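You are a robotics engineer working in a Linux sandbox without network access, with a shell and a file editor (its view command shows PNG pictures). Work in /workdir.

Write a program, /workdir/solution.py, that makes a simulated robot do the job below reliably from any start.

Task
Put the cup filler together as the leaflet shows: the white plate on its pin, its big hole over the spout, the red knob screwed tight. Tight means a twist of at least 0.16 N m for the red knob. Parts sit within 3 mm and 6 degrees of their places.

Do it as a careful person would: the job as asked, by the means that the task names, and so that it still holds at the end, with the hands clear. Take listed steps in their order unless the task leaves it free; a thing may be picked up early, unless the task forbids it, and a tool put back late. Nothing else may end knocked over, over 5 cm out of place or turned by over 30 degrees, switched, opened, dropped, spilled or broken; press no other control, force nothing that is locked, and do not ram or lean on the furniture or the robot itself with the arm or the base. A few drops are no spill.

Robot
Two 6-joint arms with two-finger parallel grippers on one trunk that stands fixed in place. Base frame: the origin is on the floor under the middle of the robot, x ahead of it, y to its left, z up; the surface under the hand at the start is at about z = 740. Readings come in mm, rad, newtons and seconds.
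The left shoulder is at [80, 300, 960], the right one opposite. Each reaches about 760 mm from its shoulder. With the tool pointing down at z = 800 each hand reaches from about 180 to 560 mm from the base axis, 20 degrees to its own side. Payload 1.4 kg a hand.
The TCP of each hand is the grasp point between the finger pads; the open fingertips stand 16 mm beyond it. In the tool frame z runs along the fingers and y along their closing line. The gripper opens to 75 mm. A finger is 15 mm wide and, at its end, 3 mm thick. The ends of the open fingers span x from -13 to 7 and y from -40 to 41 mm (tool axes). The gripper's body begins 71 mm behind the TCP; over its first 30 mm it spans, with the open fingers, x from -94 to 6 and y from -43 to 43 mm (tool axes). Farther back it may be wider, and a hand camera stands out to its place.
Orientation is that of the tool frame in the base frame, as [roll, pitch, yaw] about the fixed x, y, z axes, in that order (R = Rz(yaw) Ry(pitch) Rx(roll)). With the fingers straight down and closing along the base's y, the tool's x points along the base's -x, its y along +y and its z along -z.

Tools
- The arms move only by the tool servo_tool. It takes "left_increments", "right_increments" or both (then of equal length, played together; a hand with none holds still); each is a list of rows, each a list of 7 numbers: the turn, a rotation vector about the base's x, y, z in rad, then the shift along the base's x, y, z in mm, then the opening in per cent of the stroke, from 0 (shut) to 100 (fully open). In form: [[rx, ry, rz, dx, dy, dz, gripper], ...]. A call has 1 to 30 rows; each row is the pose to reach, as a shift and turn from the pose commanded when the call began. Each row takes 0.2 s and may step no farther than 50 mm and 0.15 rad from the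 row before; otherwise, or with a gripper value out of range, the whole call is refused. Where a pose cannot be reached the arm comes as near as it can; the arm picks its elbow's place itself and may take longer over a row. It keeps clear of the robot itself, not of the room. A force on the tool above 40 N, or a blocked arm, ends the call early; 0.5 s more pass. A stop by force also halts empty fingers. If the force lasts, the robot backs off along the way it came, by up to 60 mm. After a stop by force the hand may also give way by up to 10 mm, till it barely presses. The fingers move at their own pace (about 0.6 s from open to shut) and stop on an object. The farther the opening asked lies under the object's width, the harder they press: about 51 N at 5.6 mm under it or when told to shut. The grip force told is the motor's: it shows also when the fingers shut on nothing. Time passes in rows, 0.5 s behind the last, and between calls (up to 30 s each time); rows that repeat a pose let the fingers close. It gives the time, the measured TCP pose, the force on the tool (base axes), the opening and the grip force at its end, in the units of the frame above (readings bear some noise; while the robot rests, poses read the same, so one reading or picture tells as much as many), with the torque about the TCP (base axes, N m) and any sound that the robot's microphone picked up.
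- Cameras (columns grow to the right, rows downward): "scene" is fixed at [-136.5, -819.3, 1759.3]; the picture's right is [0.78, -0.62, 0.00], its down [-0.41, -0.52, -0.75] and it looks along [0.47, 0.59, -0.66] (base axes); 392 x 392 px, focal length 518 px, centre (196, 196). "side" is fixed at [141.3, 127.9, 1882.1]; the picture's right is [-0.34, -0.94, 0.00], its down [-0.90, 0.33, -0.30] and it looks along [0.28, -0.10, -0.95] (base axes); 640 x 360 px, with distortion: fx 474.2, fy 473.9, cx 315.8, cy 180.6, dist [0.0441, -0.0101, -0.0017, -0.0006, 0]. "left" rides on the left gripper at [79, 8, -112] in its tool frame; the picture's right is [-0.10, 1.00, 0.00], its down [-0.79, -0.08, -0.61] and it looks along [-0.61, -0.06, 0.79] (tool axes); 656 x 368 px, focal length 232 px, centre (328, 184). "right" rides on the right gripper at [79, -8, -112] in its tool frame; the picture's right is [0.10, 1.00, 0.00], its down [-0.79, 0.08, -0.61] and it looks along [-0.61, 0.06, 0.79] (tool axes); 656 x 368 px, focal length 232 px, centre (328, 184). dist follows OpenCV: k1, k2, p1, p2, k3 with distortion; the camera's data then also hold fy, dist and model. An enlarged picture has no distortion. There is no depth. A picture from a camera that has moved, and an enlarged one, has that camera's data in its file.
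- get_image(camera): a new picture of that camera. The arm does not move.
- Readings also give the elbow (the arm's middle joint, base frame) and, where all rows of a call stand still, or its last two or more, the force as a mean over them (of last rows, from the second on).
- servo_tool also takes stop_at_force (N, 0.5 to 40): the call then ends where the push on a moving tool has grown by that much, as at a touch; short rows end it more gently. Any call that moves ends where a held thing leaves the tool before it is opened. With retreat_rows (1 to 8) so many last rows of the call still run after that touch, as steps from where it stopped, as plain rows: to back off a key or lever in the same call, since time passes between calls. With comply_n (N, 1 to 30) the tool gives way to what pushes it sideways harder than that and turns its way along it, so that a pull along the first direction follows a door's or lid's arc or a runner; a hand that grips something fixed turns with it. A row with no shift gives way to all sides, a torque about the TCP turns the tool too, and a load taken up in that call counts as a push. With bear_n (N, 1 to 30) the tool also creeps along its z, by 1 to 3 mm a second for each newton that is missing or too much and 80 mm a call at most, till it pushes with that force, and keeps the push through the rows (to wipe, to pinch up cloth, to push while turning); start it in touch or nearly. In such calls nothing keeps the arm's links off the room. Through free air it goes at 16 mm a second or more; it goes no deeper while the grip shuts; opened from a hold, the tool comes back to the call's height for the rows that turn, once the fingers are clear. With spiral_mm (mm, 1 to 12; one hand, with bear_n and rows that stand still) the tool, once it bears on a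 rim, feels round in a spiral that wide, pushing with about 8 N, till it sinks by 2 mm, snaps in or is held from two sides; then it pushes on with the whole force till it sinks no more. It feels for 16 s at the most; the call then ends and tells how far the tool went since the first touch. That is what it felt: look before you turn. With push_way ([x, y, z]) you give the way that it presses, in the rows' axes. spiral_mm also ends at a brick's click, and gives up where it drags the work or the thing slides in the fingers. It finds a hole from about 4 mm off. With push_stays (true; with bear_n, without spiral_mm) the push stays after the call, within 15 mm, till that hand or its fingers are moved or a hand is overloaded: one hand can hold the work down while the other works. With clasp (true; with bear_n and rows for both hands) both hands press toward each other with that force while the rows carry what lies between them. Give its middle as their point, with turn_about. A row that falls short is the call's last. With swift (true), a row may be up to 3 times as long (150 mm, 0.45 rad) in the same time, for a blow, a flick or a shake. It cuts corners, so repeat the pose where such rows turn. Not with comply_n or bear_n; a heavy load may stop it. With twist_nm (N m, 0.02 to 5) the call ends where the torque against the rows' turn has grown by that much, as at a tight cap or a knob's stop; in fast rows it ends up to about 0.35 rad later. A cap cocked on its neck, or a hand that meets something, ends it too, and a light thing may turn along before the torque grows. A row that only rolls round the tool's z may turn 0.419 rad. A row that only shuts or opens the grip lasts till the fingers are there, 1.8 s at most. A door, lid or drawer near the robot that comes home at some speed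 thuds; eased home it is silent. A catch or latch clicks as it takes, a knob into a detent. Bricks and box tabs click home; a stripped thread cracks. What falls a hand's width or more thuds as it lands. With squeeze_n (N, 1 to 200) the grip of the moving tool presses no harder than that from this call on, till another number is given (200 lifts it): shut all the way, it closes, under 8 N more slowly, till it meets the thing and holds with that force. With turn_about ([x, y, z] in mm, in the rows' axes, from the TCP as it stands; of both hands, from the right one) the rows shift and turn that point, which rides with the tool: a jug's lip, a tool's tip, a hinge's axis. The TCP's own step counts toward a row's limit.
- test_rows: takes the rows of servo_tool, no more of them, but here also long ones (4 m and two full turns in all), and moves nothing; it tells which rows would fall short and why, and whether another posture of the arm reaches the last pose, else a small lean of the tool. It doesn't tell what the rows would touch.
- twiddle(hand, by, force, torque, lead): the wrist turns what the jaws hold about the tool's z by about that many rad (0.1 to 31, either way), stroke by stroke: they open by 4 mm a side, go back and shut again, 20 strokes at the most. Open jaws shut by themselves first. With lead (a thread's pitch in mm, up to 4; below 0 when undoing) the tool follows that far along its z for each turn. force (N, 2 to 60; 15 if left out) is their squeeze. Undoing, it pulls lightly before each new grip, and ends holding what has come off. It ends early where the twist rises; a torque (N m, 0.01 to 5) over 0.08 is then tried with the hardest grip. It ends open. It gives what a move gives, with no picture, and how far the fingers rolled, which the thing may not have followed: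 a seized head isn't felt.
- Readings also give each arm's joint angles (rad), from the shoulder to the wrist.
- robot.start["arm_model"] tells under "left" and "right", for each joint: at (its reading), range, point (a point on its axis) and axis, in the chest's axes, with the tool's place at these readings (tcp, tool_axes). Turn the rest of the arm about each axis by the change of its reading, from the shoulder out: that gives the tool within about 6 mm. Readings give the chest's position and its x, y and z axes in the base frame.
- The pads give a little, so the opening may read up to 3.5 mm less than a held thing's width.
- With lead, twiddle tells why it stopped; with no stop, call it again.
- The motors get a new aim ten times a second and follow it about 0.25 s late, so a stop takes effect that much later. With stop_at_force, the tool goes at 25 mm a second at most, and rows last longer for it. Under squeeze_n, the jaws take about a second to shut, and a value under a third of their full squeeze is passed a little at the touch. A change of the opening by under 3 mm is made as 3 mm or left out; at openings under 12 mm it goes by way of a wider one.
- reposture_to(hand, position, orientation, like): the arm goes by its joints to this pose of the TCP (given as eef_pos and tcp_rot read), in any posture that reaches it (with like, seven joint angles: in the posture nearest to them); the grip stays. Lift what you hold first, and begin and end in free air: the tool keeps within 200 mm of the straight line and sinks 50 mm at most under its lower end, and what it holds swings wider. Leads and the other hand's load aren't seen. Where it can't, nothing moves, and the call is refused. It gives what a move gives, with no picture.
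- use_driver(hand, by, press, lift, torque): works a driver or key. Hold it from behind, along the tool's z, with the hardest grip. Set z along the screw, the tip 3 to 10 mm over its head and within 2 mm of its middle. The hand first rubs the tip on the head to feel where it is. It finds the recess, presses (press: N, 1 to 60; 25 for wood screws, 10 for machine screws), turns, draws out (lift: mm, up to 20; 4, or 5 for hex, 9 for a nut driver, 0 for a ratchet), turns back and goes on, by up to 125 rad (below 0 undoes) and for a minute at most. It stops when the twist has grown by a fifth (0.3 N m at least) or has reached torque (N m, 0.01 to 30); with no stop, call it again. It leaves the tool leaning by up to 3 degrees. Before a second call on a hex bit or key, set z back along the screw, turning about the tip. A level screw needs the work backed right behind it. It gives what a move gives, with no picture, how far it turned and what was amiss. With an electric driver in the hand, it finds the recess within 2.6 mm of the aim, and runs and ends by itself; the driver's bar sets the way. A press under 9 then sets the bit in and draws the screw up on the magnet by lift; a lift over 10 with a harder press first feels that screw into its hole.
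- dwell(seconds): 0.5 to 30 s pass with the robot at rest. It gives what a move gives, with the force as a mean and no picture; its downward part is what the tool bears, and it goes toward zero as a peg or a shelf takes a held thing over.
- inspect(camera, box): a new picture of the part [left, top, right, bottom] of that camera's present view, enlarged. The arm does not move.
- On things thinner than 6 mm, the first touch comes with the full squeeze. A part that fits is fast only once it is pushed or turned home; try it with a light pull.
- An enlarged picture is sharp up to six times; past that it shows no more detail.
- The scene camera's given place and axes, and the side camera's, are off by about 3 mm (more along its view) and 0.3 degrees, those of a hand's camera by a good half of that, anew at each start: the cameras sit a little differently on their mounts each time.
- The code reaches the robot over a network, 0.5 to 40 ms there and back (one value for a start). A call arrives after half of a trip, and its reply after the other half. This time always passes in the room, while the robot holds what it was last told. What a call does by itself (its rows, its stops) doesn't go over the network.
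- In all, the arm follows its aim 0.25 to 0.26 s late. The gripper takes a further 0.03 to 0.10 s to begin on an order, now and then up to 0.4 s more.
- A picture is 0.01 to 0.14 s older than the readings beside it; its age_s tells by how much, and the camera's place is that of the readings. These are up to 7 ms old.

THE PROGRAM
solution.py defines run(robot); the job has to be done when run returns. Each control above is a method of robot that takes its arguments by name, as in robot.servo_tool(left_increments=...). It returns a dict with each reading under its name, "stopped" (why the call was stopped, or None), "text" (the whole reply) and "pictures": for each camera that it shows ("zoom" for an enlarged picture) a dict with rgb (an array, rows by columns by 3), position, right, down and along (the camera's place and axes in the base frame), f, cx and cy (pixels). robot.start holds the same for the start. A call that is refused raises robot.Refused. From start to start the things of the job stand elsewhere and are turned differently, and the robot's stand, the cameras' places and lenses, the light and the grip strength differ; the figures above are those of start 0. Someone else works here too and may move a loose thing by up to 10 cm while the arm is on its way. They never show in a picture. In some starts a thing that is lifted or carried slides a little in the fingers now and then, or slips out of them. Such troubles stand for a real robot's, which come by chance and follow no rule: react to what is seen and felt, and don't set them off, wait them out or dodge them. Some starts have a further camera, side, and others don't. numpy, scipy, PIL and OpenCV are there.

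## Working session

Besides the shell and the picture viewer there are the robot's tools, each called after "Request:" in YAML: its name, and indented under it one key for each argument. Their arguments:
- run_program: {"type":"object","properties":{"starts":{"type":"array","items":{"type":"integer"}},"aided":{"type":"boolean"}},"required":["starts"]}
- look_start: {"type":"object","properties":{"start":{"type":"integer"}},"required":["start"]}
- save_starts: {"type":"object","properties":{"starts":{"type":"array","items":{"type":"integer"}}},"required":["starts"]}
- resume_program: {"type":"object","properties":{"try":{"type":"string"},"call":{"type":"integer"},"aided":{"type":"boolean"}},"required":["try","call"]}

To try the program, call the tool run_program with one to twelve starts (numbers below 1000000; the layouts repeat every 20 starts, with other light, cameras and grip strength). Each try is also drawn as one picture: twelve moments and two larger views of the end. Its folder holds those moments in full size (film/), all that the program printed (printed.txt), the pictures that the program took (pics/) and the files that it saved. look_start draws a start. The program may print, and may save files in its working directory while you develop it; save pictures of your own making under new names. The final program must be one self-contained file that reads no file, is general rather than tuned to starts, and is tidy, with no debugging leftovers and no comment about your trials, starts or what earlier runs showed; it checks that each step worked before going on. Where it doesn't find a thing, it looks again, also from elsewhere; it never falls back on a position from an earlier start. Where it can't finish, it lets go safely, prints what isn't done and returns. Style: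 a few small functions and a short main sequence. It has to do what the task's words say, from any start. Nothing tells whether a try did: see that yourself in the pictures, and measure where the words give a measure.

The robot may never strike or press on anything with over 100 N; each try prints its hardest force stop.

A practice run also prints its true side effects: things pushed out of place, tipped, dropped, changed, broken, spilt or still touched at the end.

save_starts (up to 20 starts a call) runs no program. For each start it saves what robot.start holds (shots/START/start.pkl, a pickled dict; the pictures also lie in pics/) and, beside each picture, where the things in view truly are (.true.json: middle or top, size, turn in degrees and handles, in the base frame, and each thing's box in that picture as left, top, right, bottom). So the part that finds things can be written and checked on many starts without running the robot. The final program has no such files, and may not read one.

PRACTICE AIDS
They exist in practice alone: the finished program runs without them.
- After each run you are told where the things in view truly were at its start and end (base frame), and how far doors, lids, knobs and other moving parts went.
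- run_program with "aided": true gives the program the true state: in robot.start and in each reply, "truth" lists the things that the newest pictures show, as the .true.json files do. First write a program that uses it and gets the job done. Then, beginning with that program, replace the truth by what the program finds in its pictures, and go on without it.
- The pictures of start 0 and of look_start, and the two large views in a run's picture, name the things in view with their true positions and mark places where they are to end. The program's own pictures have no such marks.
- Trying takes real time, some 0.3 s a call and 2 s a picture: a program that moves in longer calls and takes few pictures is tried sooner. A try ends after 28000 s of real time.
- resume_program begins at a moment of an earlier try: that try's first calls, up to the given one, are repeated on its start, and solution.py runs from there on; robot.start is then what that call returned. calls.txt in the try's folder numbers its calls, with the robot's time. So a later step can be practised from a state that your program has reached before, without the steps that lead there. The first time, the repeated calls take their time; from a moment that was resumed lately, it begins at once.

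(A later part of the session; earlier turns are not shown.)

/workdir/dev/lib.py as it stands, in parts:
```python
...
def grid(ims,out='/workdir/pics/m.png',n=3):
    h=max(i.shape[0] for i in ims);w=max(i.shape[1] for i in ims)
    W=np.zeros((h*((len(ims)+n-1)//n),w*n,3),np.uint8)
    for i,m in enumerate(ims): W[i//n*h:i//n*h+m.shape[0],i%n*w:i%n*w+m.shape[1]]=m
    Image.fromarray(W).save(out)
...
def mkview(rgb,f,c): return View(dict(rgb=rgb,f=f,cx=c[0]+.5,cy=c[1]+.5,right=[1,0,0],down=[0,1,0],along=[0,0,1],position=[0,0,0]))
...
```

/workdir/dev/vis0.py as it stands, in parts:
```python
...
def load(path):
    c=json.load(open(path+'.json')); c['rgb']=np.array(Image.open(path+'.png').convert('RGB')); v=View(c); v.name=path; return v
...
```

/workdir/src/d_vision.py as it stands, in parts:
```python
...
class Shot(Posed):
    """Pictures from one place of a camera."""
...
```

```bash
cd /workdir; cat src/g_cell.py src/h_job.py; cat dev/hooks.py dev/x2.py dev/lg.py dev/ed.py dev/lib.py
```

```text
# ---------------------------------------------------------------- the work cell

# Camera places and aims for the left hand; the right hand's are mirrored.
LOOKOUTS = [((170, 250, 1080), (500, 80, 780)), ((300, 130, 1020), (560, 170, 760)), ((330, 420, 1050), (560, 220, 760)),
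            ((210, 330, 1080), (380, 270, 740))]
FURTHER_LOOKOUTS = [((190, 150, 1080), (340, 20, 740)), ((380, 300, 1090), (640, 330, 740)),
                    ((200, 380, 1080), (370, 440, 740)), ((340, 120, 1090), (600, 60, 740))]
SEATED = doubt(0.3, 2, 0.6, 0.6)
IN_HAND = doubt(2, 2, 2, 2)


def lifted(T, height):
    return at(z=height) @ T


def evidence(part):
    return (part.match - 0.4) * part.seen


class Cell:
    """The two arms and what they know of the things on the table."""

    def __init__(self, robot):
        self.arms = [Arm(robot, 'left'), Arm(robot, 'right')]
        self.machine, self.mounted, self.loose = None, [], []

    def other(self, arm):
        return self.arms[arm is self.arms[0]]

    def built(self):
        return [self.machine, *self.mounted] if self.machine else []

    def things(self, but=None):
        return [thing for thing in self.built() + self.loose if thing is not but]

    # Moving about

    def clearances(self, T, gap, things, load=None):
        """How far the hand at T, with its load, stays from the table and from each thing."""
        P = gripper_skin(gap)
        slack = 0.06 * norm(P - PINCH, axis=1)
        if load:
            P = np.r_[P, apply(load.held, load.shape.P[::2])]
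            slack = np.r_[slack, np.zeros(len(P) - len(slack))]
        P = apply(T, P)
        near = [thing for thing in things if norm(thing.T[:2, 3] - T[:2, 3]) < 340]
        return np.array([(P[:, 2] - TABLE - 1.5 * slack).min() + 5]
                        + [(thing.shape.distance(apply(inv(thing.T), P)) - slack).min() for thing in near])

    def travel(self, arm, goal, load=None):
        """Take the hand to the goal: up, across above everything, and down."""
        things, start = self.things(load), arm.T
        for level in max(start[2, 3], goal[2, 3]) + np.arange(0, 240, 20):
            a, b = lifted(start, level - start[2, 3]), lifted(goal, level - goal[2, 3])
            way = twist_between(a, b)
            steps = np.linspace(0, 1, int(norm(way * LEVER) / 25) + 2)
            if all(self.clearances(nudged(a, way * t), arm.gap, things, load).min() > 18 for t in steps):
                break
        for T in ([a] if level - start[2, 3] > 5 else []) + ([b] if level - goal[2, 3] > 5 else []) + [goal]:
            arm.move(T, pace=25 if load else 40, rest=3 if T is goal else 1)
            if load and not holds(arm, load):
                raise Trouble(f'the {load.kind.name} slipped out of the fingers')

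    def park(self, arm):
        self.go_look(arm, LOOKOUTS[-1])

    def go_look(self, arm, lookout):
        self.travel(arm, arm.aimed(*(np.multiply(p, (1, arm.side, 1)) for p in lookout)))

    # Looking

    def locate(self, arm):
        """A shot whose camera is placed by the machine, or None; it also teaches the arm its errors."""
        shot = arm.shot()
        if not arm.sightings:
            seen = spot_machine(shot)
            if seen is None:
                return None
            self.machine = self.machine or Body(MACHINE, at(*seen.T[:2, 3], TABLE, yaw_of(seen.T)))
            shot.T = self.machine.T @ inv(seen.T) @ shot.T
        elif locate_camera(shot, self.built(), self.loose) < 0.4:
            return None
        refine([shot], self.built(), self.loose, (2.5, 1.6), held=self.built())
        arm.sighted(shot.T @ inv(arm.mount), learn=shot.seen > 250)
        return shot

    def wanted(self, kind):
        return kind.count - sum(part.kind is kind for part in self.mounted)

    def sort_out(self, candidates):
        """Keep the best supported of the candidates that can stand side by side."""
        self.loose = []
        for part in sorted(candidates, key=evidence, reverse=True):
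            inside = (thing.shape.distance(apply(inv(thing.T) @ part.T, part.shape.P)).min() < -2
                      or norm(thing.T[:3, 3] - part.T[:3, 3]) < 28 for thing in self.things())
            if sum(p.kind is part.kind for p in self.loose) < self.wanted(part.kind) and not any(inside):
                self.loose.append(part)

    def spot(self, shot):
        """The loose parts that the shot shows clearly and nearly whole."""
        view = shot.views[0]
        colours = table_colours(view, shot.T)
        found = [part for kind in KINDS if self.wanted(kind) for part in spot_parts(shot, kind, colours, self.built())]
        return [part for part in found if part.match > 0.5 and part.seen > 50
                and view.free[view.index(view.pixels(apply(inv(shot.T) @ part.T, part.shape.P)))].mean() > 0.75]

    def survey(self):
        """Look over the table from several places until all loose parts are found."""
        candidates = []
        for count, lookout in enumerate(LOOKOUTS + FURTHER_LOOKOUTS, 1):
            for arm in self.arms:
                self.go_look(arm, lookout)
                shot = self.locate(arm)
                candidates += self.spot(shot) if shot else []
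                self.park(arm)
            self.sort_out(candidates)
            if count >= len(LOOKOUTS) and len(self.loose) == sum(map(self.wanted, KINDS)):
                break
        if not all(arm.sightings for arm in self.arms):
            raise Trouble('the machine was not found')

    def relook(self, arm, part):
        """Fit a loose part afresh from the hand that is about to take it. Returns whether it is still there."""
        shot, before, things = arm.shot(), part.T, self.things(part)
        part.unsure(ON_TABLE + doubt(1, 0, 0, 3))
        locate_body(shot, part, things, 15000)
        level = at(*part.T[:2, 3], TABLE, yaw_of(part.T))
        shot.T, part.T = level @ inv(part.T) @ shot.T, level
        shot.anchor = arm.T @ arm.mount
        part.unsure(ON_TABLE * 3)
        refine([shot], [part], things, (4, 2.5, 1.6))
        shot.views.append(arm.closeup(shot.T, part.pivot, 0.6 * part.kind.size + 25))
        refine([shot], [part], things, (4, 2.5, 1.6))
        if part.match < 0.42:
            part.T = before
            return False
        arm.sighted(shot.T @ inv(arm.mount))
        return True

    def watch(self, arm, part):
        """Fit the held part and the machine to fresh pictures from both hands."""
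        helper = self.other(arm)
        own, across = shots = [arm.shot(), helper.shot()]
        part.T, built = arm.T @ part.held, self.built()
        part.unsure(IN_HAND)
        across.views[0].cover(inv(across.T) @ arm.T, gripper(arm.gap), 4)
        if not locate_body(own, part, built, 3000) > 0.35:
            part.T = arm.T @ part.held
        locate_camera(across, built, [part, *self.loose], 3000)
        part.carrier = own
        refine(shots, built + [part], self.loose, (9, 6, 4, 2.5), held=self.mounted)
        for hand, shot in ((arm, own), (helper, across)):
            shot.views.append(hand.closeup(shot.T, apply(part.T, (0, 0, 5)), 0.5 * part.kind.size + 35))
        across.views[1].cover(inv(across.T) @ own.T @ inv(arm.mount), gripper(arm.gap))
        refine(shots, built + [part], self.loose, (4, 2.5, 1.6, 1.2))
        part.carrier = None
        for hand, shot in ((arm, own), (helper, across)):
            hand.sighted(shot.T @ inv(hand.mount))
        part.held = inv(arm.T) @ part.T
        return shots
# ---------------------------------------------------------------- taking and placing

HEADINGS = np.arange(-105, 106, 7.5) * DEG
LEANS = np.arange(25, 76, 5) * DEG


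def holds(arm, part):
    return abs(arm.gap - part.kind.width + 1) < 5.5 and arm.gap > 0.6


def grasp(kind, T, heading, lean, side=0):
    """The tool pose that pinches a part standing at T."""
    pinch = apply(at(*T[:3, 3], heading), (0, side * kind.offset, kind.height))
    return tool(pinch, heading, lean) @ at(*-PINCH)


def strain(cell, arm, T, gap, things, rise):
    """A cost of working at T, and of rising from there, that grows as joints and obstacles come near their limits."""
    room = min(arm.room(T), arm.room(lifted(T, rise)))
    if room < 0.02:
        return np.inf
    free = np.min([cell.clearances(lifted(T, h), gap, things) for h in (0, 25)], axis=0)
    return np.inf if free.min() < 0 else (np.maximum(10 - free, 0) ** 2).sum() + (25 * max(0.35 - room, 0)) ** 2


def plan(cell, part, seat):
    """The easiest way to take the part to its seat: cost, arm, grasp in the part's frame, and the seat turned to suit."""
    kind, best = part.kind, (np.inf,)
    turned = wrap(yaw_of(seat) - yaw_of(part.T), kind.period) if kind.period else 0.0
    for arm in cell.arms:
        if arm.side * part.T[1, 3] < -130:
            continue
        for lean, side in ((lean, side) for lean in LEANS for side in ((1, -1) if kind.offset else (0,))):
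            cost = (lean / DEG - 25) * 1.5
            if cost > best[0]:
                break
            takes = [grasp(kind, part.T, heading, lean, side) for heading in HEADINGS]
            taking = np.array([strain(cell, arm, T, kind.width + 19, cell.things(part), 70)
                               if cell.clearances(T, kind.width + 10, [part])[1] > 0.5 else np.inf for T in takes])
            if np.isinf(taking.min()):
                continue
            laps = np.arange(-4, 5) * kind.period if kind.period else np.zeros(1)
            headings = np.arange(-14, 15) * 7.5 * DEG + wrap(turned, 7.5 * DEG)
            placing = np.array([strain(cell, arm, lifted(grasp(kind, seat, heading, lean, side), 4), kind.width + 8,
                                       cell.built(), kind.gates[0][0] + 25) for heading in headings])
            turns = headings - HEADINGS[:, None]
            fits = np.abs(wrap(turns - turned, kind.period)) < 0.01 if kind.period else True
            total = np.where(fits, cost + taking[:, None] + placing + np.abs(turns), np.inf)
            i, j = np.unravel_index(total.argmin(), total.shape)
            if total[i, j] < best[0]:
                best = total[i, j], arm, inv(part.T) @ takes[i], at(*seat[:3, 3], yaw_of(part.T) + turns[i, j])
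    return best


def take(cell, arm, part, grip):
    """Pinch the part and lift it. grip is the tool's pose in the part's frame."""
    kind, planned = part.kind, part.T
    over = kind.shape.height - kind.height + 7
    arm.opening = min(kind.width + 19, STROKE)
    cell.travel(arm, lifted(part.T @ grip, over + 35))
    for height in (over + 8, 0, 0, 0):
        if not cell.relook(arm, part) or norm((part.T - planned)[:3, 3]) > 25:
            raise Trouble(f'the {kind.name} is no longer where it was')
        goal = lifted(part.T @ grip, height)
        if height == 0 and (np.abs(twist_between(arm.T @ at(*PINCH), goal @ at(*PINCH))) < doubt(1.5, 3, 1.8, 1.2)).all():
            break
        arm.move(goal, pace=10)
    arm.grip(0)
    part.held = inv(arm.T) @ part.T
    if not holds(arm, part):
        raise Trouble(f'the fingers missed the {kind.name}')
    arm.move(lifted(arm.T, 30), pace=12)


def post_helper(cell, arm, goal):
    """Bring the other hand's camera to where it sees the work from the side."""
    helper = cell.other(arm)
    eye = goal[:3, 3] + (-130, 230 * helper.side, 150)
    cell.travel(helper, helper.aimed(eye, goal[:3, 3]))


def steer(cell, arm, part, goal, tolerance, tries=4):
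    """Move the held part, by sight, until it is at the goal. Returns whether it got there."""
    for _ in range(tries):
        cell.watch(arm, part)
        miss = twist_between(part.T, goal())
        if (norm(miss[3:5]) < tolerance and abs(miss[5]) < 2 and norm(miss[:2]) < 0.8 * DEG
                and abs(miss[2]) * part.kind.size < 1.0):
            return True
        gain = 1 if norm(miss[3:]) > 3 else 0.6
        arm.move(nudged(part.T, gain * miss) @ inv(part.held), pace=8)
    return False


def insert(cell, arm, part, seat):
    gates = part.kind.gates
    post_helper(cell, arm, lifted(seat(), gates[0][0]))
    cell.travel(arm, lifted(seat(), gates[0][0] + 15) @ inv(part.held), part)
    cell.watch(arm, part)
    for height, tolerance in gates:
        arm.move(lifted(seat(), height + 4) @ inv(part.held), pace=6)
        steer(cell, arm, part, lambda: lifted(seat(), height + 4), tolerance)
    if part.kind is KNOB_KIND:
        return
    for height in (gates[-1][0] - 5, 1):
        arm.move(lifted(seat(), height) @ inv(part.held), pace=3)
        cell.watch(arm, part)


def let_go(cell, arm, part):
    arm.grip(arm.gap + 10)
    arm.move(lifted(arm.T, 45), pace=12)


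def seat_of(cell, kind):
    """The parent of the next seat for this kind of part, and the seat's pose on it."""
    find = lambda kind: next(part for part in cell.mounted if part.kind is kind)
    if kind is CUP_KIND:
        wheel, taken = find(WHEEL_KIND), [part.T[:2, 3] for part in cell.mounted if part.kind is kind]
        seats = [at(ARM * x, ARM * y, 5.9 - 21.4) for x, y in QUARTERS]
        seats = [seat for seat in seats if all(norm((wheel.T @ seat)[:2, 3] - xy) > 30 for xy in taken)]
        return wheel, max(seats, key=lambda seat: (wheel.T @ seat)[:2, 3] @ (1, 0.7))
    if kind is HOPPER_KIND:
        return find(BRIDGE_KIND), at(z=23.8 - 11.8)
    return cell.machine, {SPOUT_KIND: at(-ARM, 0, 45.5), PLATE_KIND: at(z=102.1), WHEEL_KIND: at(z=123.9),
                          KNOB_KIND: at(z=145.5), BRIDGE_KIND: at(ARM, 0, 137.1)}[kind]


def mount(cell, kind):
    parent, seat = seat_of(cell, kind)
    plans = [(plan(cell, part, parent.T @ seat), part) for part in cell.loose if part.kind is kind]
    (cost, arm, grip, turned), part = min(plans, key=lambda p: p[0][0])
    seat = at(*seat[:3, 3], yaw_of(turned) - yaw_of(parent.T))
    cell.park(cell.other(arm))
    take(cell, arm, part, grip)
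    cell.loose.remove(part)
    insert(cell, arm, part, lambda: parent.T @ seat)
    if kind is KNOB_KIND:
        return arm, part
    let_go(cell, arm, part)
    part.T = part.anchor = parent.T @ seat
    part.unsure(SEATED)
    cell.mounted.append(part)
import pickle,time,traceback
from PIL import Image
np.set_printoptions(precision=1,suppress=True,linewidth=200)
_log=open('log.txt','w'); _n=[0]; _calls=[0]; _shots=[]
def log(*a): print(*a,file=_log,flush=True)
def tw(e): return f'w{np.round(e[:3]/DEG,1)} d{np.round(e[3:],1)}'
def overlay(shot,view,bodies,others=(),text=''):
    im=view.rgb.copy()
    c,_=cv2.findContours((~view.free).astype(np.uint8),cv2.RETR_LIST,cv2.CHAIN_APPROX_SIMPLE)
    cv2.polylines(im,c,True,(255,255,0),1)
    for b in bodies:
        t=Track(b,shot,view,[*bodies,*others])
        if not len(t.P): continue
        t.search(2); g,w,_,_=t.misfit(1.6)
        for p,k in zip(t.origin,w): cv2.circle(im,tuple((p*8).astype(int)),7,(0,255,0) if k>.3 else(255,0,255),-1,cv2.LINE_AA,3)
    im=im[::-1,::-1].copy(); cv2.putText(im,text,(5,14),0,.45,(255,0,0),1,cv2.LINE_AA)
    return im
def dump(tag,shots,bodies,others=(),arms=()):
    _n[0]+=1; name=f'v{_n[0]:03d}'
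    rows=[np.hstack(([overlay(s,v,bodies,others,name+' '+tag) for v in s.views if v.rgb.shape==(368,656,3)]+[np.zeros((368,656,3),np.uint8)]*2)[:2]) for s in shots]
    Image.fromarray(np.vstack(rows)).save(name+'.jpg',quality=88)
    pickle.dump(dict(tag=tag,shots=[(s.T,[(v.file,v.f,v.centre,np.packbits(v.free)) for v in s.views]) for s in shots],bodies=[(getattr(getattr(b,'kind',None),'name','machine'),b.T) for b in bodies],others=[(getattr(getattr(b,'kind',None),'name','machine'),b.T) for b in others]),open(name+'.pkl','wb'))
    return name
def after(owner,name):
    def deco(f):
        old=getattr(owner,name) if owner else globals()[name]
        new=lambda *a,**k:f(old,*a,**k)
        setattr(owner,name,new) if owner else globals().__setitem__(name,new)
    return deco
@after(Arm,'view')
def _(old,s,pic):
    v=old(s,pic); v.file=(s.hand,_calls[0]); return v
@after(Arm,'play')
def _(old,s,tws,**k):
    r0=s.read; r=old(s,tws,**k); e=twist_between(nudged(r0,tws[-1]),s.read)
    log(f'    #{_calls[0]} {s.hand[0]} n{len(tws)} by {tw(tws[-1])} at {s.T[:3,3].round()} lag {e[3:]} F{s.force} M{s.torque} gap {s.gap}',k or '',r or '',[l for l in s.reply['text'].split('\n') if 'ound' in l or 'heard' in l or 'felt' in l] or '')
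    return r
_last={}
@after(None,'refine')
def _(old,shots,bodies,others=(),*a,**k):
    _last.update(shots=shots,bodies=bodies,others=others); return old(shots,bodies,others,*a,**k)
@after(Cell,'relook')
def _(old,c,arm,part):
    T0,P0=arm.T,part.T; r=old(c,arm,part)
    log(f'  relook {dump("relook",**_last)} {r} {part.match:.2f}/{part.seen} part {tw(twist_between(P0,part.T))} arm {tw(twist_between(T0,arm.T))}'); return r
@after(Cell,'watch')
def _(old,c,arm,part,*a,**k):
    T0,H0,O0=arm.T,part.held,c.other(arm).T; t=time.process_time(); r=old(c,arm,part,*a,**k); t=time.process_time()-t
    parent,seat=seat_of(c,part.kind); S=parent.T@seat; e=twist_between(S,part.T); e[:3]=*np.cross(UP,part.T[:3,2])[:2],wrap(yaw_of(part.T)-yaw_of(S),part.kind.period or .001)
    log(f'  watch {dump("watch",**_last)} m{part.match:.2f}/{part.seen} cams',[f'{s.match:.2f}' for s in _last['shots']],f'OFF {tw(e)} | arm {tw(twist_between(T0,arm.T))} slip {tw(twist_between(T0@H0,T0@part.held))} obs {norm(twist_between(O0,c.other(arm).T)[3:]):.1f} {t:.1f}s'); return r
@after(Cell,'survey')
def _(old,c,*a,**k):
    t=time.process_time()
    try: return old(c,*a,**k)
    finally: log('survey',f'{time.process_time()-t:.0f}s',c.machine and c.machine.T[:2,3],[(p.kind.name,*p.T[:2,3].round().tolist(),round(p.match.item(),2)) for p in c.loose])
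@after(None,'plan')
def _(old,c,part,seat):
    t=time.process_time(); r=old(c,part,seat)
    if len(r)>1:
        h=lambda T:round(np.arctan2(-T[0,1],T[1,1])/DEG)
        log('plan',part.kind.name,part.T[:2,3],f'cost {r[0]:.0f}',r[1].hand,'lean',round(np.arccos(-r[2][2,2])/DEG),'head',h(part.T@r[2]),h(r[3]@r[2]),f'{time.process_time()-t:.1f}s')
    else: log('plan',part.kind.name,part.T[:2,3],'none')
    return r
class Counted:
    def __init__(s,r): s.r=r; s.start=r.start; s.Refused=r.Refused
    def __getattr__(s,n):
        def f(**k): _calls[0]+=1; return getattr(s.r,n)(**k)
        return f
def run(robot):
    cell=Cell(Counted(robot))
    try:
        cell.survey()
        for kind in KINDS[:4]+(CUP_KIND,)*3+KINDS[5:]:
            try: mount(cell,kind)
            except Trouble as e:
                log('TROUBLE',e); cell.survey(); mount(cell,kind)
        for a in cell.arms: cell.park(a)
    except Exception: log(traceback.format_exc()); print(traceback.format_exc()[-300:])
import sys,re
# lg.py run kind[#k] [all]: the log of one mount
run,kind=sys.argv[1:3]; L=open(f'/workdir/runs/{run}/log.txt').read().split('\n')
secs=[];prev=False
for l in L:
    p=l.startswith('plan')
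    if p and not prev: secs.append([])
    prev=p
    if secs: secs[-1].append(l)
for want in kind.split(','):
  name,_,k=want.partition('#')
  for i,s in enumerate([s for s in secs if s[0].split()[1]==name]):
    if k and i!=int(k): continue
    on='all' in sys.argv
    for l in s:
        if 'watch' in l: on=True
        if not on and l.startswith('    #'): continue
        l=re.sub(r' +',' ',l).replace('[ ','[').replace(' ]',']').replace("'",'').replace(',','')
        l=re.sub(r' at \[[^]]*\]','',l); l=re.sub(r'\.(?=[] ])','',l); l=l.replace('-0 ','0 ').replace('-0]','0]')
        if 'short' in sys.argv:
            l=re.sub(r' \| arm w\[[^]]*\] d\[[^]]*\]','',l); l=re.sub(r' obs.*','',l); l=re.sub(r' by w\[[^]]*\]','',l); l=re.sub(r' M\[.*?\]','',l)
        print(l[:230])
def sub(f,a,b,n=1):
    f='/workdir/'+f; s=open(f).read(); assert a in s,(f,a); assert n==0 or s.count(a)==n,(f,a,s.count(a)); open(f,'w').write(s.replace(a,b))
def between(f,a,b,new):
    f='/workdir/'+f; s=open(f).read(); i=s.index(a); j=s.index(b,i) if b else len(s); open(f,'w').write(s[:i]+new+s[j:])
import glob,pickle,json,time,sys
for f in sorted(glob.glob('/workdir/src/[a-f]_*.py')): exec(compile(open(f).read(),f,'exec'))
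from PIL import Image
np.set_printoptions(precision=2,suppress=True,linewidth=170)
def overlay(shot,view,bodies,others=(),scale=1,text=''):
    im=cv2.resize(view.rgb,None,fx=scale,fy=scale,interpolation=cv2.INTER_CUBIC)
    c,_=cv2.findContours((~view.free).astype(np.uint8),cv2.RETR_LIST,cv2.CHAIN_APPROX_SIMPLE)
    cv2.polylines(im,[(k*scale).astype(np.int32) for k in c],True,(255,255,0),1)
    for b in bodies:
        t=Track(b,shot,view,[*bodies,*others])
        if not len(t.P): continue
        t.search(2); g,w,_,_=t.misfit(1.6)
        for p,k in zip(t.origin,w): cv2.circle(im,tuple(((p+.5)*scale*8-4).astype(int)),8,(0,255,0) if k>.3 else(255,0,255),-1,cv2.LINE_AA,3)
    cv2.putText(im,text,(5,14),0,.45,(255,0,0),1,cv2.LINE_AA)
    return im
def grid(ims,out='/workdir/pics/m.png',n=3):
    h=max(i.shape[0] for i in ims);w=max(i.shape[1] for i in ims)
    W=np.zeros((h*((len(ims)+n-1)//n),w*n,3),np.uint8)
    for i,m in enumerate(ims): W[i//n*h:i//n*h+m.shape[0],i%n*w:i%n*w+m.shape[1]]=m
    Image.fromarray(W).save(out)
def readpose(o,h): return pose(Rotation.from_euler('xyz',o[h+'_tcp_rot']).as_matrix(),o[h+'_eef_pos'])
def mkview(rgb,f,c): return View(dict(rgb=rgb,f=f,cx=c[0]+.5,cy=c[1]+.5,right=[1,0,0],down=[0,1,0],along=[0,0,1],position=[0,0,0]))
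def fakearm(h,s=0):
    class R: start=pickle.load(open(f'/workdir/shots/{s}/start.pkl','rb'))
    return Arm(R,h)
```

```bash
cd /workdir; ls runs; ls runs/009_*/ | head -30; ls runs/009_*/pics | head; ls shots/0 shots/0/pics; cat shots/0/pics/*scene*.true.json | head -c 5000
```

```text
002_start0
003_start0
004_start0
005_start0
005_start1
006_start0
006_start1
006_start10
006_start2
006_start3
006_start4
007_start2
008_start0
008_start2
009_start2
009_start3
runs/009_start2/:
calls.txt
film
film.png
log.txt
pics
printed.txt
solution.py
v001.jpg
v001.pkl
v002.jpg
v002.pkl
v003.jpg
v003.pkl
v004.jpg
v004.pkl
v005.jpg
v005.pkl
v006.jpg
v006.pkl
v007.jpg
v007.pkl
v008.jpg
v008.pkl
v009.jpg
v009.pkl
v010.jpg
v010.pkl
v011.jpg
v011.pkl
runs/009_start2/pics:
000_left.json
000_left.png
000_right.json
000_right.png
000_scene.json
000_scene.png
000_side.json
000_side.png
003_left.json
shots/0:
pics
start.pkl

shots/0/pics:
000_left.json
000_left.png
000_left.true.json
000_right.json
000_right.png
000_right.true.json
000_scene.json
000_scene.png
000_scene.true.json
000_side.json
000_side.png
000_side.true.json
{"time_s": 0.0, "things": [{"name": "orange spout", "centre": [453.0, 249.0, 768.0], "size": [51.0, 51.0, 57.0], "yaw": -100.0, "tilt": 0, "foot_top_z": [740.0, 797.0], "box": [117, 166, 135, 189]}, {"name": "white slide plate", "centre": [600.0, 279.0, 751.0], "size": [152.0, 152.0, 22.0], "yaw": -81.0, "tilt": 0, "foot_top_z": [740.0, 762.0], "box": [137, 147, 178, 178]}, {"name": "cup wheel", "centre": [559.0, -193.0, 751.0], "size": [152.0, 152.0, 22.0], "yaw": -91.0, "tilt": 0, "foot_top_z": [740.0, 762.0], "box": [229, 246, 282, 276]}, {"name": "blue dosing cup", "centre": [426.0, -93.0, 758.0], "size": [46.0, 46.0, 37.0], "yaw": -121.0, "tilt": 0, "foot_top_z": [740.0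, 777.0], "box": [181, 239, 199, 261]}, {"name": "blue dosing cup", "centre": [433.0, -192.0, 758.0], "size": [46.0, 46.0, 37.0], "yaw": -78.0, "tilt": 0, "foot_top_z": [740.0, 777.0], "box": [208, 260, 226, 282]}, {"name": "blue dosing cup", "centre": [413.0, -316.0, 758.0], "size": [46.0, 46.0, 37.0], "yaw": -74.0, "tilt": 0, "foot_top_z": [740.0, 777.0], "box": [235, 295, 255, 319]}, {"name": "blue dosing cup", "centre": [503.0, -333.0, 758.0], "size": [46.0, 46.0, 37.0], "yaw": -113.0, "tilt": 0, "foot_top_z": [740.0, 777.0], "box": [267, 281, 287, 304]}, {"name": "black bridge", "centre": [549.0, 451.0, 752.0], "size": [223.0, 56.0, 24.0], "yaw": 18.0, "tilt": 0, "foot_top_z": [740.0, 764.0], "box": [94, 122, 140, 161]}, {"name": "steel hopper", "centre": [614.0, -349.0, 786.0], "size": [97.0, 95.0, 92.0], "yaw": -81.0, "tilt": 0, "foot_top_z": [740.0, 832.0], "box": [295, 240, 338, 286]}, {"name": "red knob", "centre": [353.0, 178.0, 750.0], "size": [32.0, 32.0, 20.0], "yaw": -96.0, "tilt": 0, "foot_top_z": [740.0, 760.0], "box": [105, 204, 117, 216]}, {"name": "blue clamp frame", "centre": [555.0, -540.0, 758.0], "size": [208.0, 42.0, 5.0], "yaw": -90.0, "tilt": 0, "foot_top_z": [756.0, 761.0], "box": [319, 305, 392, 378]}, {"name": "thumb nut", "centre": [455.0, -580.0, 746.0], "size": [28.0, 28.0, 12.0], "yaw": -90.0, "tilt": 0, "foot_top_z": [740.0, 752.0], "box": [337, 375, 352, 389]}, {"name": "frame rest", "centre": [555.0, -540.0, 748.0], "size": [160.0, 60.0, 16.0], "yaw": -90.0, "tilt": 0, "foot_top_z": [740.0, 756.0], "box": [322, 322, 386, 377]}]}
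```

View /workdir/start0/pics/000_side.png

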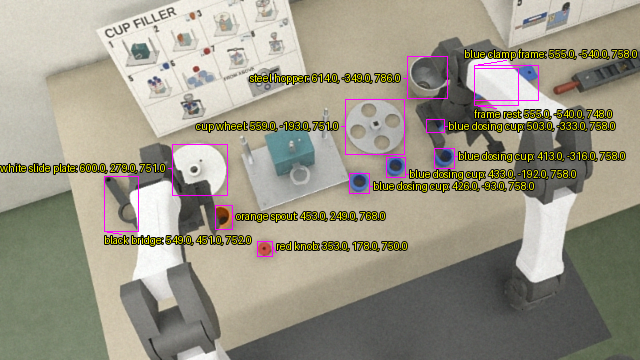

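```bash
cd /workdir; cat dev/calib.py dev/models0.py dev/cal_parts.py; python3 dev/lg.py 009_start2 'cup#0,spout' short; ls runs/009_start2/*.pkl | wc -l
```

```text
from models0 import *
def calibrate(build,p,keys,stations,sched=(4,3,2,2,1.5,1.2,1,1,1),prior=1.0,verbose=True,maskfn=gripmask):
    """stations: list of [views, T(obj->cam)]"""
    p=dict(p); p0=dict(p)
    masks={id(v):(maskfn(v) if v.w==656 else None) for vs,_ in stations for v in vs}
    for W in sched:
        m=build(p); ms=[build({**p,k:p[k]+1e-3}) for k in keys]
        N=len(keys)+6*len(stations); H=np.zeros((N,N)); g=np.zeros(N); stat=[];GR={}
        for si,st in enumerate(stations):
            vs,T=st; eye=inv(T)[:3,3]
            dP=[]
            P0=m.edges(eye)[0]; G=m.lastG
            for mm in ms:
                Q=mm.edges(eye)[0]; dP.append((Q-P0)/1e-3 if Q.shape==P0.shape else 0*P0)
            for v in vs:
                P,D,ok=visible(m,v,T,masks[id(v)]); P,D=P[ok],D[ok]
                if len(P)<5: continue
                uv,n=normals(v,T,P,D); w=W*max(1,v.f/np.median(ap(T,P)[:,2])/2)
                off,pk=search(v,uv,n,w+1)
                cost=np.where(pk>0,(off/w)**2-.15*np.log(pk+1),1e9); k=cost.argmin(1)
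                r=off[np.arange(len(k)),k]; s=pk[np.arange(len(k)),k]
                wt=np.where(s>0,np.minimum(s/10,1)*np.maximum(0,1-(r/w)**2)**2,0)
                J=np.zeros((len(P),N))
                for j in range(len(keys)): J[:,j]=((v.px(ap(T,P+1e-2*dP[j][ok]))-uv)*n).sum(1)/1e-2
                for j in range(6):
                    d=np.zeros(6); d[j]=1e-4; J[:,len(keys)+6*si+j]=((v.px(ap(T@pose(rv(d[:3]),d[3:]),P))-uv)*n).sum(1)/1e-4
                H+=J.T@(J*wt[:,None]); g+=J.T@(wt*r); stat.append((len(P),(wt>.3).mean(),np.sqrt((wt*r*r).sum()/wt.sum())))
        for j,k in enumerate(keys): H[j,j]+=prior; g[j]+=prior*(p0[k]-p[k])
        i=np.arange(len(keys),N); H[i,i]+=np.tile([300,300,300,.02,.02,.02],len(stations))
        d=np.linalg.solve(H,g)
        for j,k in enumerate(keys): p[k]+=d[j]
        for si,st in enumerate(stations):
            e=d[len(keys)+6*si:][:6]; st[1]=st[1]@pose(rv(e[:3]),e[3:])
    sd=np.sqrt(np.diag(inv(H)))*.4
    if verbose:
        print(' '.join(f'{k}={p[k]:.2f}~{sd[j]:.2f}' for j,k in enumerate(keys))); print(' '.join(f'{a}/{b:.2f}/{c:.2f}' for a,b,c in stat))
    return p
from vis0 import *
FIX=dict(px0=-83,px1=74,py=117,pz=6,bx0=-12,bx1=63,by=49,bz=100,sq=5.8,sz=146,sz2=149,sq2=4.2,st_r=3.9,st_z=162,pinx=21,piny=-24,pinr=2.8,pinz=105,pinz2=107,pinr2=1.5,
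 qx=49,qy=100,qr=7.5,qz=160,tr=4.8,tz=180,tz2=186,tr2=3,rx=-49,rz0=48,rz1=56,rr=24,ri=17.5,bo0=-69,bo1=18,boy=104.5)
def fixture(p):
    g=type('o',(),p)
    S=[solid(0,g.pz,.5,x=(g.px0+g.px1)/2,hx=(g.px1-g.px0)/2-.5,hy=g.py-.5),
       solid(g.pz,g.bz,1,x=(g.bx0+g.bx1)/2,hx=(g.bx1-g.bx0)/2-1,hy=g.by-1),
       solid(g.bz,g.sz,0,hx=g.sq,hy=g.sq),
       solid(g.sz,g.sz2,g.sq-g.sq2,0,hx=g.sq2,hy=g.sq2,rims='t'),
       solid(g.sz2,g.st_z,g.st_r,rims='t'),
       solid(g.bz,g.pinz,g.pinr,x=g.pinx,y=g.piny),solid(g.pinz,g.pinz2,g.pinr,g.pinr2,x=g.pinx,y=g.piny,rims='t'),
       solid(g.rz0,g.rz1,g.rr,x=g.rx),solid(g.rz0,g.rz1,g.ri,x=g.rx,hole=1),
       solid(g.rz0,g.rz1,0,x=-19,hx=8,hy=8,rims='')]
    for y in(-g.qy,g.qy):
        S+=[solid(g.pz,g.qz,g.qr,x=g.qx,y=y,rims='t'),solid(g.qz,g.tz,g.tr,x=g.qx,y=y,rims=''),solid(g.tz,g.tz2,g.tr,g.tr2,x=g.qx,y=y,rims='t')]
    return Model(S)
def O(p): return type('o',(),p)
PARTS={}
def part(**p):
    def f(b): PARTS[b.__name__]=(b,p); return b
    return f
@part(r=15,lob=1,h=20,c=1.2,cr=1.2,ri=3.9)
def knob(p):
    g=O(p); return Model([solid(0,g.h-g.c,g.r,lobes=g.lob),solid(g.h-g.c,g.h,g.r,g.r-g.cr,lobes=g.lob,rims='t'),solid(0,g.h,g.ri,hole=1)],2.5)
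@part(rn=16,zn=15,rs=20,zc=32,r=25.5,h=57,ri=22.5,rb=13)
def spout(p):
    g=O(p); return Model([solid(0,g.zn,g.rn,rims='b'),solid(g.zn,g.zc,g.rs,g.r,rims='b'),solid(g.zc,g.h,g.r),solid(g.zc,g.h,g.ri,hole=1,rims='t'),solid(g.zn,g.zc,g.rb,g.ri,hole=1,rims=''),solid(0,g.zn,g.rb,hole=1,rims='b')],3)
@part(rn=19.5,zn=22,r=23,h=37,ri=16)
def cup(p):
    g=O(p); return Model([solid(0,g.zn,g.rn,rims='b'),solid(g.zn,g.h,g.r),solid(0,g.h,g.ri,hole=1)],3)
@part(r=76,t=6,rh=15,h=22,ri=9,bx=-48,br=19,px=20,py=-24,pr=3.6)
def plate(p):
    g=O(p); return Model([solid(0,g.t,g.r),solid(g.t,g.h,g.rh),solid(0,g.h,g.ri,hole=1),solid(0,g.t,g.br,x=g.bx,hole=1),solid(0,g.t,g.pr,x=g.px,y=g.py,hole=1)],3)
@part(r=76,t=6,rh=15,h=22,sq=6.5,bx=48,br=20.5)
def wheel(p):
    g=O(p); return Model([solid(0,g.t,g.r),solid(g.t,g.h,g.rh),solid(0,g.h,0,hx=g.sq,hy=g.sq,hole=1)]+[solid(0,g.t,g.br,x=g.bx*x,y=g.bx*y,hole=1) for x,y in[(1,0),(0,1),(-1,0),(0,-1)]],3)
@part(r=28,ri=21,z0=14,h=24,w=11.5,y=100,rh=5.8)
def bridge(p):
    g=O(p); return Model([solid(g.z0,g.h,g.r),solid(g.z0,g.h,g.w,hy=g.y),solid(g.z0,g.h,g.ri,hole=1)]+[s for y in(-g.y,g.y) for s in(solid(0,g.z0,g.w,y=y,rims='b'),solid(0,g.h,g.rh,y=y,hole=1))],3)
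@part(rn=20,zn=12,rf=26,zf=17,rc=22,zc=62,r=48,h=92,ri=45.5)
def hopper(p):
    g=O(p); return Model([solid(0,g.zn,g.rn,rims='b'),solid(g.zn,g.zf,g.rf),solid(g.zf,g.zc,g.rc,g.r,rims=''),solid(g.zc,g.h,g.r),solid(g.zc,g.h,g.ri,hole=1,rims='t'),solid(g.zf,g.zc,g.rc-3,g.ri,hole=1,rims='')],3)
from calib import *
import pickle,sys
R='/workdir/runs/004_start0/pics/'
# name: true pose, [(zoom no, top centre px)]
C={'knob':((353,178,-96),'left',[(3,(309,202)),(6,(967-656,258))],['h']),
'spout':((453,249,0),'left',[(11,(1643-1312,217)),(15,(336,666-368))],['h']),
'plate':((600,279,9),'left',[(19,(990-656,577-368)),(23,(1646-1312,611-368))],['r']),
'bridge':((549,451,108),'left',[(27,(328,945-736)),(31,(985-656,954-736))],['y']),
'cup':((413,-316,0),'right',[(35,(1613-1312,994-736)),(39,(287,1490-1104))],['r']),
'wheel':((559,-193,-1),'right',[(43,(991-656,1478-1104)),(47,(1655-1312,1426-1104)),(51,(607,1724-1472))],['r']),
'hopper':((614,-349,0),'right',[(51,(275,1840-1472)),(55,(950-656,1828-1472))],['h'])}
out={};ims=[]
for name,((x,y,yaw),hand,views,fixed) in C.items():
    b,p=PARTS[name]; st=[]
    for n,uv in views:
        z=load(R+f'{n:03d}_zoom'); w=load(R+f'{n-1:03d}_{hand}')
        T=inv(z.T)@at(x,y,740,np.radians(yaw)); a=unit(ap(T,np.array([0,0,p['h']]))); d=unit(np.r_[(uv-z.c)/z.f,1])
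        st.append([[z,w],pose(rv(np.cross(a,d)))@T])
    mf=(lambda v:None) if name=='bridge' else gripmask
    calibrate(b,p,[],st,sched=(8,6,5,4,3,3),verbose=False,maskfn=mf)
    print(name)
    p=calibrate(b,p,[k for k in p if k not in fixed],st,sched=(5,4,3,3,2,2,1.5,1.5,1.2,1,1,1),maskfn=mf)
    out[name]=p
    for s in st[:2]: ims.append(draw(s[0][0],b(p),s[1],1,mf(s[0][0])))
pickle.dump(out,open('parts.pkl','wb'))
grid(ims,'../pics/m.png',3)
plan cup [321.7 -88.1] cost 57 left lean 35 head -30 -30 6.0s
plan cup [412.6 -318] cost 78 right lean 45 head 15 15 3.2s
plan cup [401.6 -226.9] cost 78 right lean 45 head 15 15 3.5s
plan cup [317.9 -295.9] cost 79 right lean 45 head 52 15 3.3s
 relook v033 True 0.70/290 part w[0 0 0] d[4.6 -9.4 0] arm w[0.7 -0.5 0] d[0.1 -0.1 -1.4]
 relook v034 True 0.69/294 part w[0 0 0] d[0.1 -0.4 0] arm w[0 -0.1 0] d[0.2 -0.1 -0.2]
 relook v035 True 0.69/296 part w[0 0 0] d[0.2 -0.5 0] arm w[0 0 0] d[0.2 -0.1 0]
 watch v036 m0.46/357 cams [0.34 0.66] OFF w[-1 -0.2 0] d[1.1 5.6 32.3] slip w[0 0.2 0] d[0.1 1.7 0.3]
 #234 l n4 d[-0.9 -6.4 -6.9] lag [0.1 -1.3 3.7] F[-3.9 2.5 0.2] gap 44.5 
 watch v037 m0.53/357 cams [0.68 0.68] OFF w[1.6 -0.2 0] d[-1.2 2 27.6] slip w[0.3 0 0] d[-0.5 0.8 0.3]
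 #239 l n3 d[1.3 -0.8 -2] lag [-1.4 1.1 -3.2] F[4.3 -2.1 0.7] gap 44.5 
 watch v038 m0.56/348 cams [0.70 0.69] OFF w[0.7 0 0] d[-2.4 -0.5 21.5] slip w[0 -0.1 0] d[0.1 0 0]
 #244 l n3 d[2.4 0.9 3.9] lag [0.3 -0.4 0] F[-2.5 1.1 -1.6] gap 44.5 
 watch v039 m0.54/357 cams [0.69 0.68] OFF w[0 -0.3 0] d[0.3 -0.3 25.6] slip w[0.1 -0.1 0] d[0 0.1 0]
 #249 l n3 d[-0.1 0.2 -0.1] lag [0.2 -0.2 0.3] F[-1.2 0.4 -1.4] gap 44.5 
 watch v040 m0.54/357 cams [0.69 0.68] OFF w[0 -0.2 0] d[0.4 -0.3 25.7] slip w[0 0 0] d[0 0 0]
 #254 l n3 d[-0.1 0.2 -0.2] lag [0 0.3 1.8] F[-3.4 1.7 -0.8] gap 44.5 
 #255 l n6 d[-0.3 -0.2 -10.9] lag [0.5 -1 -0.8] F[-3.2 1.7 -1.3] gap 44.5 
 watch v041 m0.70/263 cams [0.73 0.71] OFF w[-0.3 0.6 0] d[0.4 -0.5 16] slip w[-0.4 0.3 0] d[-0.3 -0.4 0]
 #260 l n8 d[-1.1 0.4 -15.1] lag [-0.7 -0.6 0.4] F[4.4 -2.6 0.4] gap 44.5 
 watch v042 m0.79/200 cams [0.75 0.73] OFF w[-0.4 0.2 0] d[-0.2 0.2 1.8] slip w[0 0 0] d[-0.1 -0.1 0]
 #265 l n3 d[0 0 0] lag [0 -0.4 -0.2] F[1.4 -0.4 0.4] gap 54.3 
 #266 l n6 d[1.1 -0.3 45] lag [0.4 0.2 0.6] F[-2.9 1.6 -1.0] gap 54.3 
plan spout [391.1 153.6] cost 0 left lean 25 head -7 -7 0.3s
 relook v001 True 0.84/309 part w[0 0 0] d[5.9 -4.9 0] arm w[-0.1 -0.4 0] d[0 0 0.7]
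 relook v002 True 0.80/320 part w[0 0 0] d[0.2 -1.9 0] arm w[0 0 0] d[0 0 0.3]
 relook v003 True 0.82/330 part w[0 0 0] d[0.2 -0.2 0] arm w[0.1 0 0] d[0 0 0.6]
 watch v004 m0.65/332 cams [0.77 0.59] OFF w[-0.7 -0.3 0] d[-1.2 7.3 32.7] slip w[-0.9 -0.4 0] d[-0.6 2.6 1.7]
 #59 l n5 d[1.6 -7.9 -9.3] lag [-0.1 -0.7 2.3] F[-2.4 2.1 -0.8] gap 49.0 
 watch v005 m0.66/323 cams [0.75 0.57] OFF w[-0.2 -0.2 0] d[0.4 0 25.4] slip w[-0.1 -0.1 0] d[0 -0.1 0]
 #64 l n3 d[-0.1 -0.1 -1.3] lag [-0.2 -0.4 -0.9] F[-2.0 2.2 -0.4] gap 49.0 
 watch v006 m0.66/319 cams [0.75 0.56] OFF w[-0.1 -0.1 0] d[0.3 -0.3 23.4] slip w[-0.1 0 0] d[0 -0.1 0]
 #69 l n6 d[-0.3 0.3 -9] lag [0 -0.6 1] F[-0.8 1.4 -0.6] gap 49.0 
 watch v007 m0.69/258 cams [0.76 0.55] OFF w[0.1 0.3 0] d[-0.2 -0.3 15] slip w[0.2 0.1 0] d[0.1 0.1 -0.2]
 #74 l n7 d[-0.3 0.6 -13.9] lag [1 -0.4 -0.5] F[-1.9 0.3 0.2] gap 49.0 
 watch v008 m0.75/269 cams [0.70 0.55] OFF w[0 1.2 0] d[-0.5 -0.7 0.6] slip w[-0.1 0.2 0] d[0.3 -0.2 -0.4]
 #79 l n3 d[0 0 0] lag [-0.1 0.3 -1.8] F[2.6 -1.2 0.2] gap 59.1 
 #80 l n6 d[0.8 -0.3 44.8] lag [0.1 -1.7 -0.6] F[-0.3 -0.2 -0.7] gap 59.1 
82
```

```bash
cd /workdir; cat > dev/frames.py <<'E'
from lib import *
def load_frame(run,n):
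    d=pickle.load(open(f'/workdir/runs/{run}/v{n:03d}.pkl','rb')); shots=[]
    for T,vs in d['shots']:
        views=[]
        for k,((hand,call),f,c,free) in enumerate(vs):
            rgb=np.array(Image.open(f'/workdir/runs/{run}/pics/{call:03d}_{"zoom" if k else hand}.png').convert('RGB'))
            v=mkview(rgb,f,c); v.free=np.unpackbits(free)[:rgb.shape[0]*rgb.shape[1]].reshape(rgb.shape[:2])>0; views.append(v)
        shots.append(Shot(views,T))
    return d,shots
E
cd dev; python3 -c "
from frames import *
ims=[]
for run,n in (('009_start2',39),('009_start3',39),('009_start2',6)):
    d,sh=load_frame(run,n); print(d['tag'],[b[0] for b in d['bodies']])
    ims+=[s.views[1].rgb[::-1,::-1] for s in sh]
grid(ims,n=2)
"
```

```text
Traceback (most recent call last):
  File "<string>", line 5, in <module>
    d,sh=load_frame(run,n); print(d['tag'],[b[0] for b in d['bodies']])
         ~~~~~~~~~~^^^^^^^
  File "/workdir/dev/frames.py", line 7, in load_frame
    rgb=np.array(Image.open(f'/workdir/runs/{run}/pics/{call:03d}_{"zoom" if k else hand}.png').convert('RGB'))
                 ~~~~~~~~~~^^^^^^^^^^^^^^^^^^^^^^^^^^^^^^^^^^^^^^^^^^^^^^^^^^^^^^^^^^^^^^^^^^^^
FileNotFoundError: [Errno 2] No such file or directory: '/workdir/runs/009_start2/pics/245_left.png'
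```

View /workdir/pics/m.png

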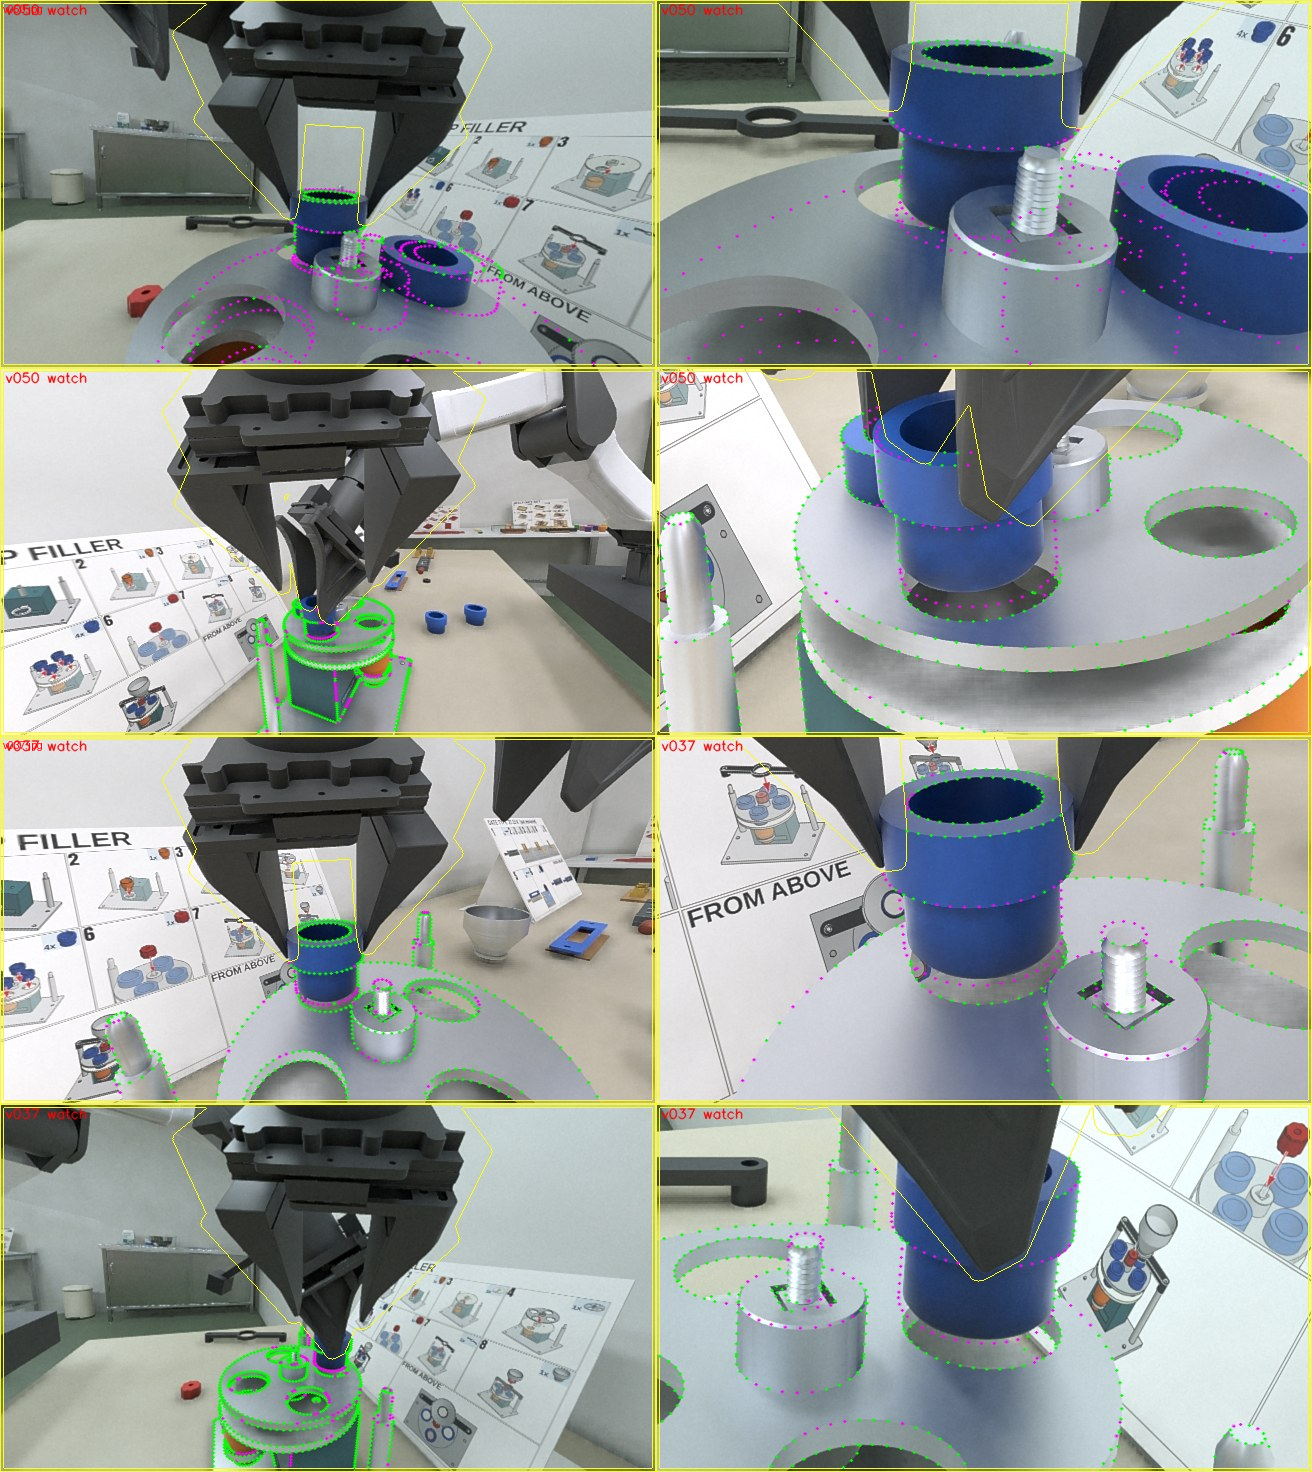

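```bash
cd /workdir; ls runs/009_start2/pics | wc -l; ls runs/009_start2/pics | grep png | tr '\n' ' ' | head -c 1500; echo; ls runs/009_start2/pics | tail -3; sed -n '1,6p;240,250p' runs/009_start2/calls.txt | cut -c1-200; du -sh runs; df -h /workdir | tail -1
```

```text
588
000_left.png 000_right.png 000_scene.png 000_side.png 003_left.png 010_right.png 016_left.png 022_right.png 027_left.png 033_right.png 038_left.png 042_right.png 049_left.png 050_zoom.png 053_left.png 054_zoom.png 056_left.png 057_zoom.png 067_left.png 068_right.png 069_zoom.png 070_zoom.png 073_left.png 074_right.png 075_zoom.png 076_zoom.png 078_left.png 079_right.png 080_zoom.png 081_zoom.png 083_left.png 084_right.png 085_zoom.png 086_zoom.png 089_left.png 090_right.png 091_zoom.png 092_zoom.png 102_left.png 103_zoom.png 105_left.png 106_zoom.png 109_left.png 110_zoom.png 120_left.png 121_right.png 122_zoom.png 123_zoom.png 125_left.png 126_right.png 127_zoom.png 128_zoom.png 130_left.png 131_right.png 132_zoom.png 133_zoom.png 135_left.png 136_right.png 137_zoom.png 139_zoom.png 141_left.png 142_right.png 143_zoom.png 144_zoom.png 146_left.png 147_right.png 148_zoom.png 149_zoom.png 151_left.png 152_right.png 153_zoom.png 155_zoom.png 157_left.png 158_right.png 159_zoom.png 160_zoom.png 162_left.png 163_right.png 164_zoom.png 165_zoom.png 167_left.png 168_right.png 169_zoom.png 170_zoom.png 179_right.png 180_zoom.png 182_right.png 183_zoom.png 186_right.png 187_zoom.png 196_right.png 197_left.png 198_zoom.png 199_zoom.png 201_right.png 202_left.png 203_zoom.png 204_zoom.png 206_right.png 207_left.png 208_zoom.png 209_zoom.png 212_right.png 213_left.png 214_zoom.png 215_zoom.png 217_right.png 218_left.png 219_zoom.png 220_zoom.png 222_right.png 223_left.png 224_zoom.png 2
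561_zoom.png
562_zoom.json
562_zoom.png
1 1.4 s servo_tool
2 3.9 s servo_tool
3 3.9 s get_image
4 7.4 s servo_tool
5 9.0 s servo_tool
6 10.3 s servo_tool
240 235.3 s get_image
241 235.3 s get_image
242 235.8 s inspect
243 235.8 s inspect
244 237.3 s servo_tool
245 237.4 s get_image
246 237.4 s get_image
247 237.9 s inspect
248 237.9 s inspect
249 239.4 s servo_tool
250 239.4 s get_image
600M	runs
/dev/vda        252G  2.1G   80G   3% /
```

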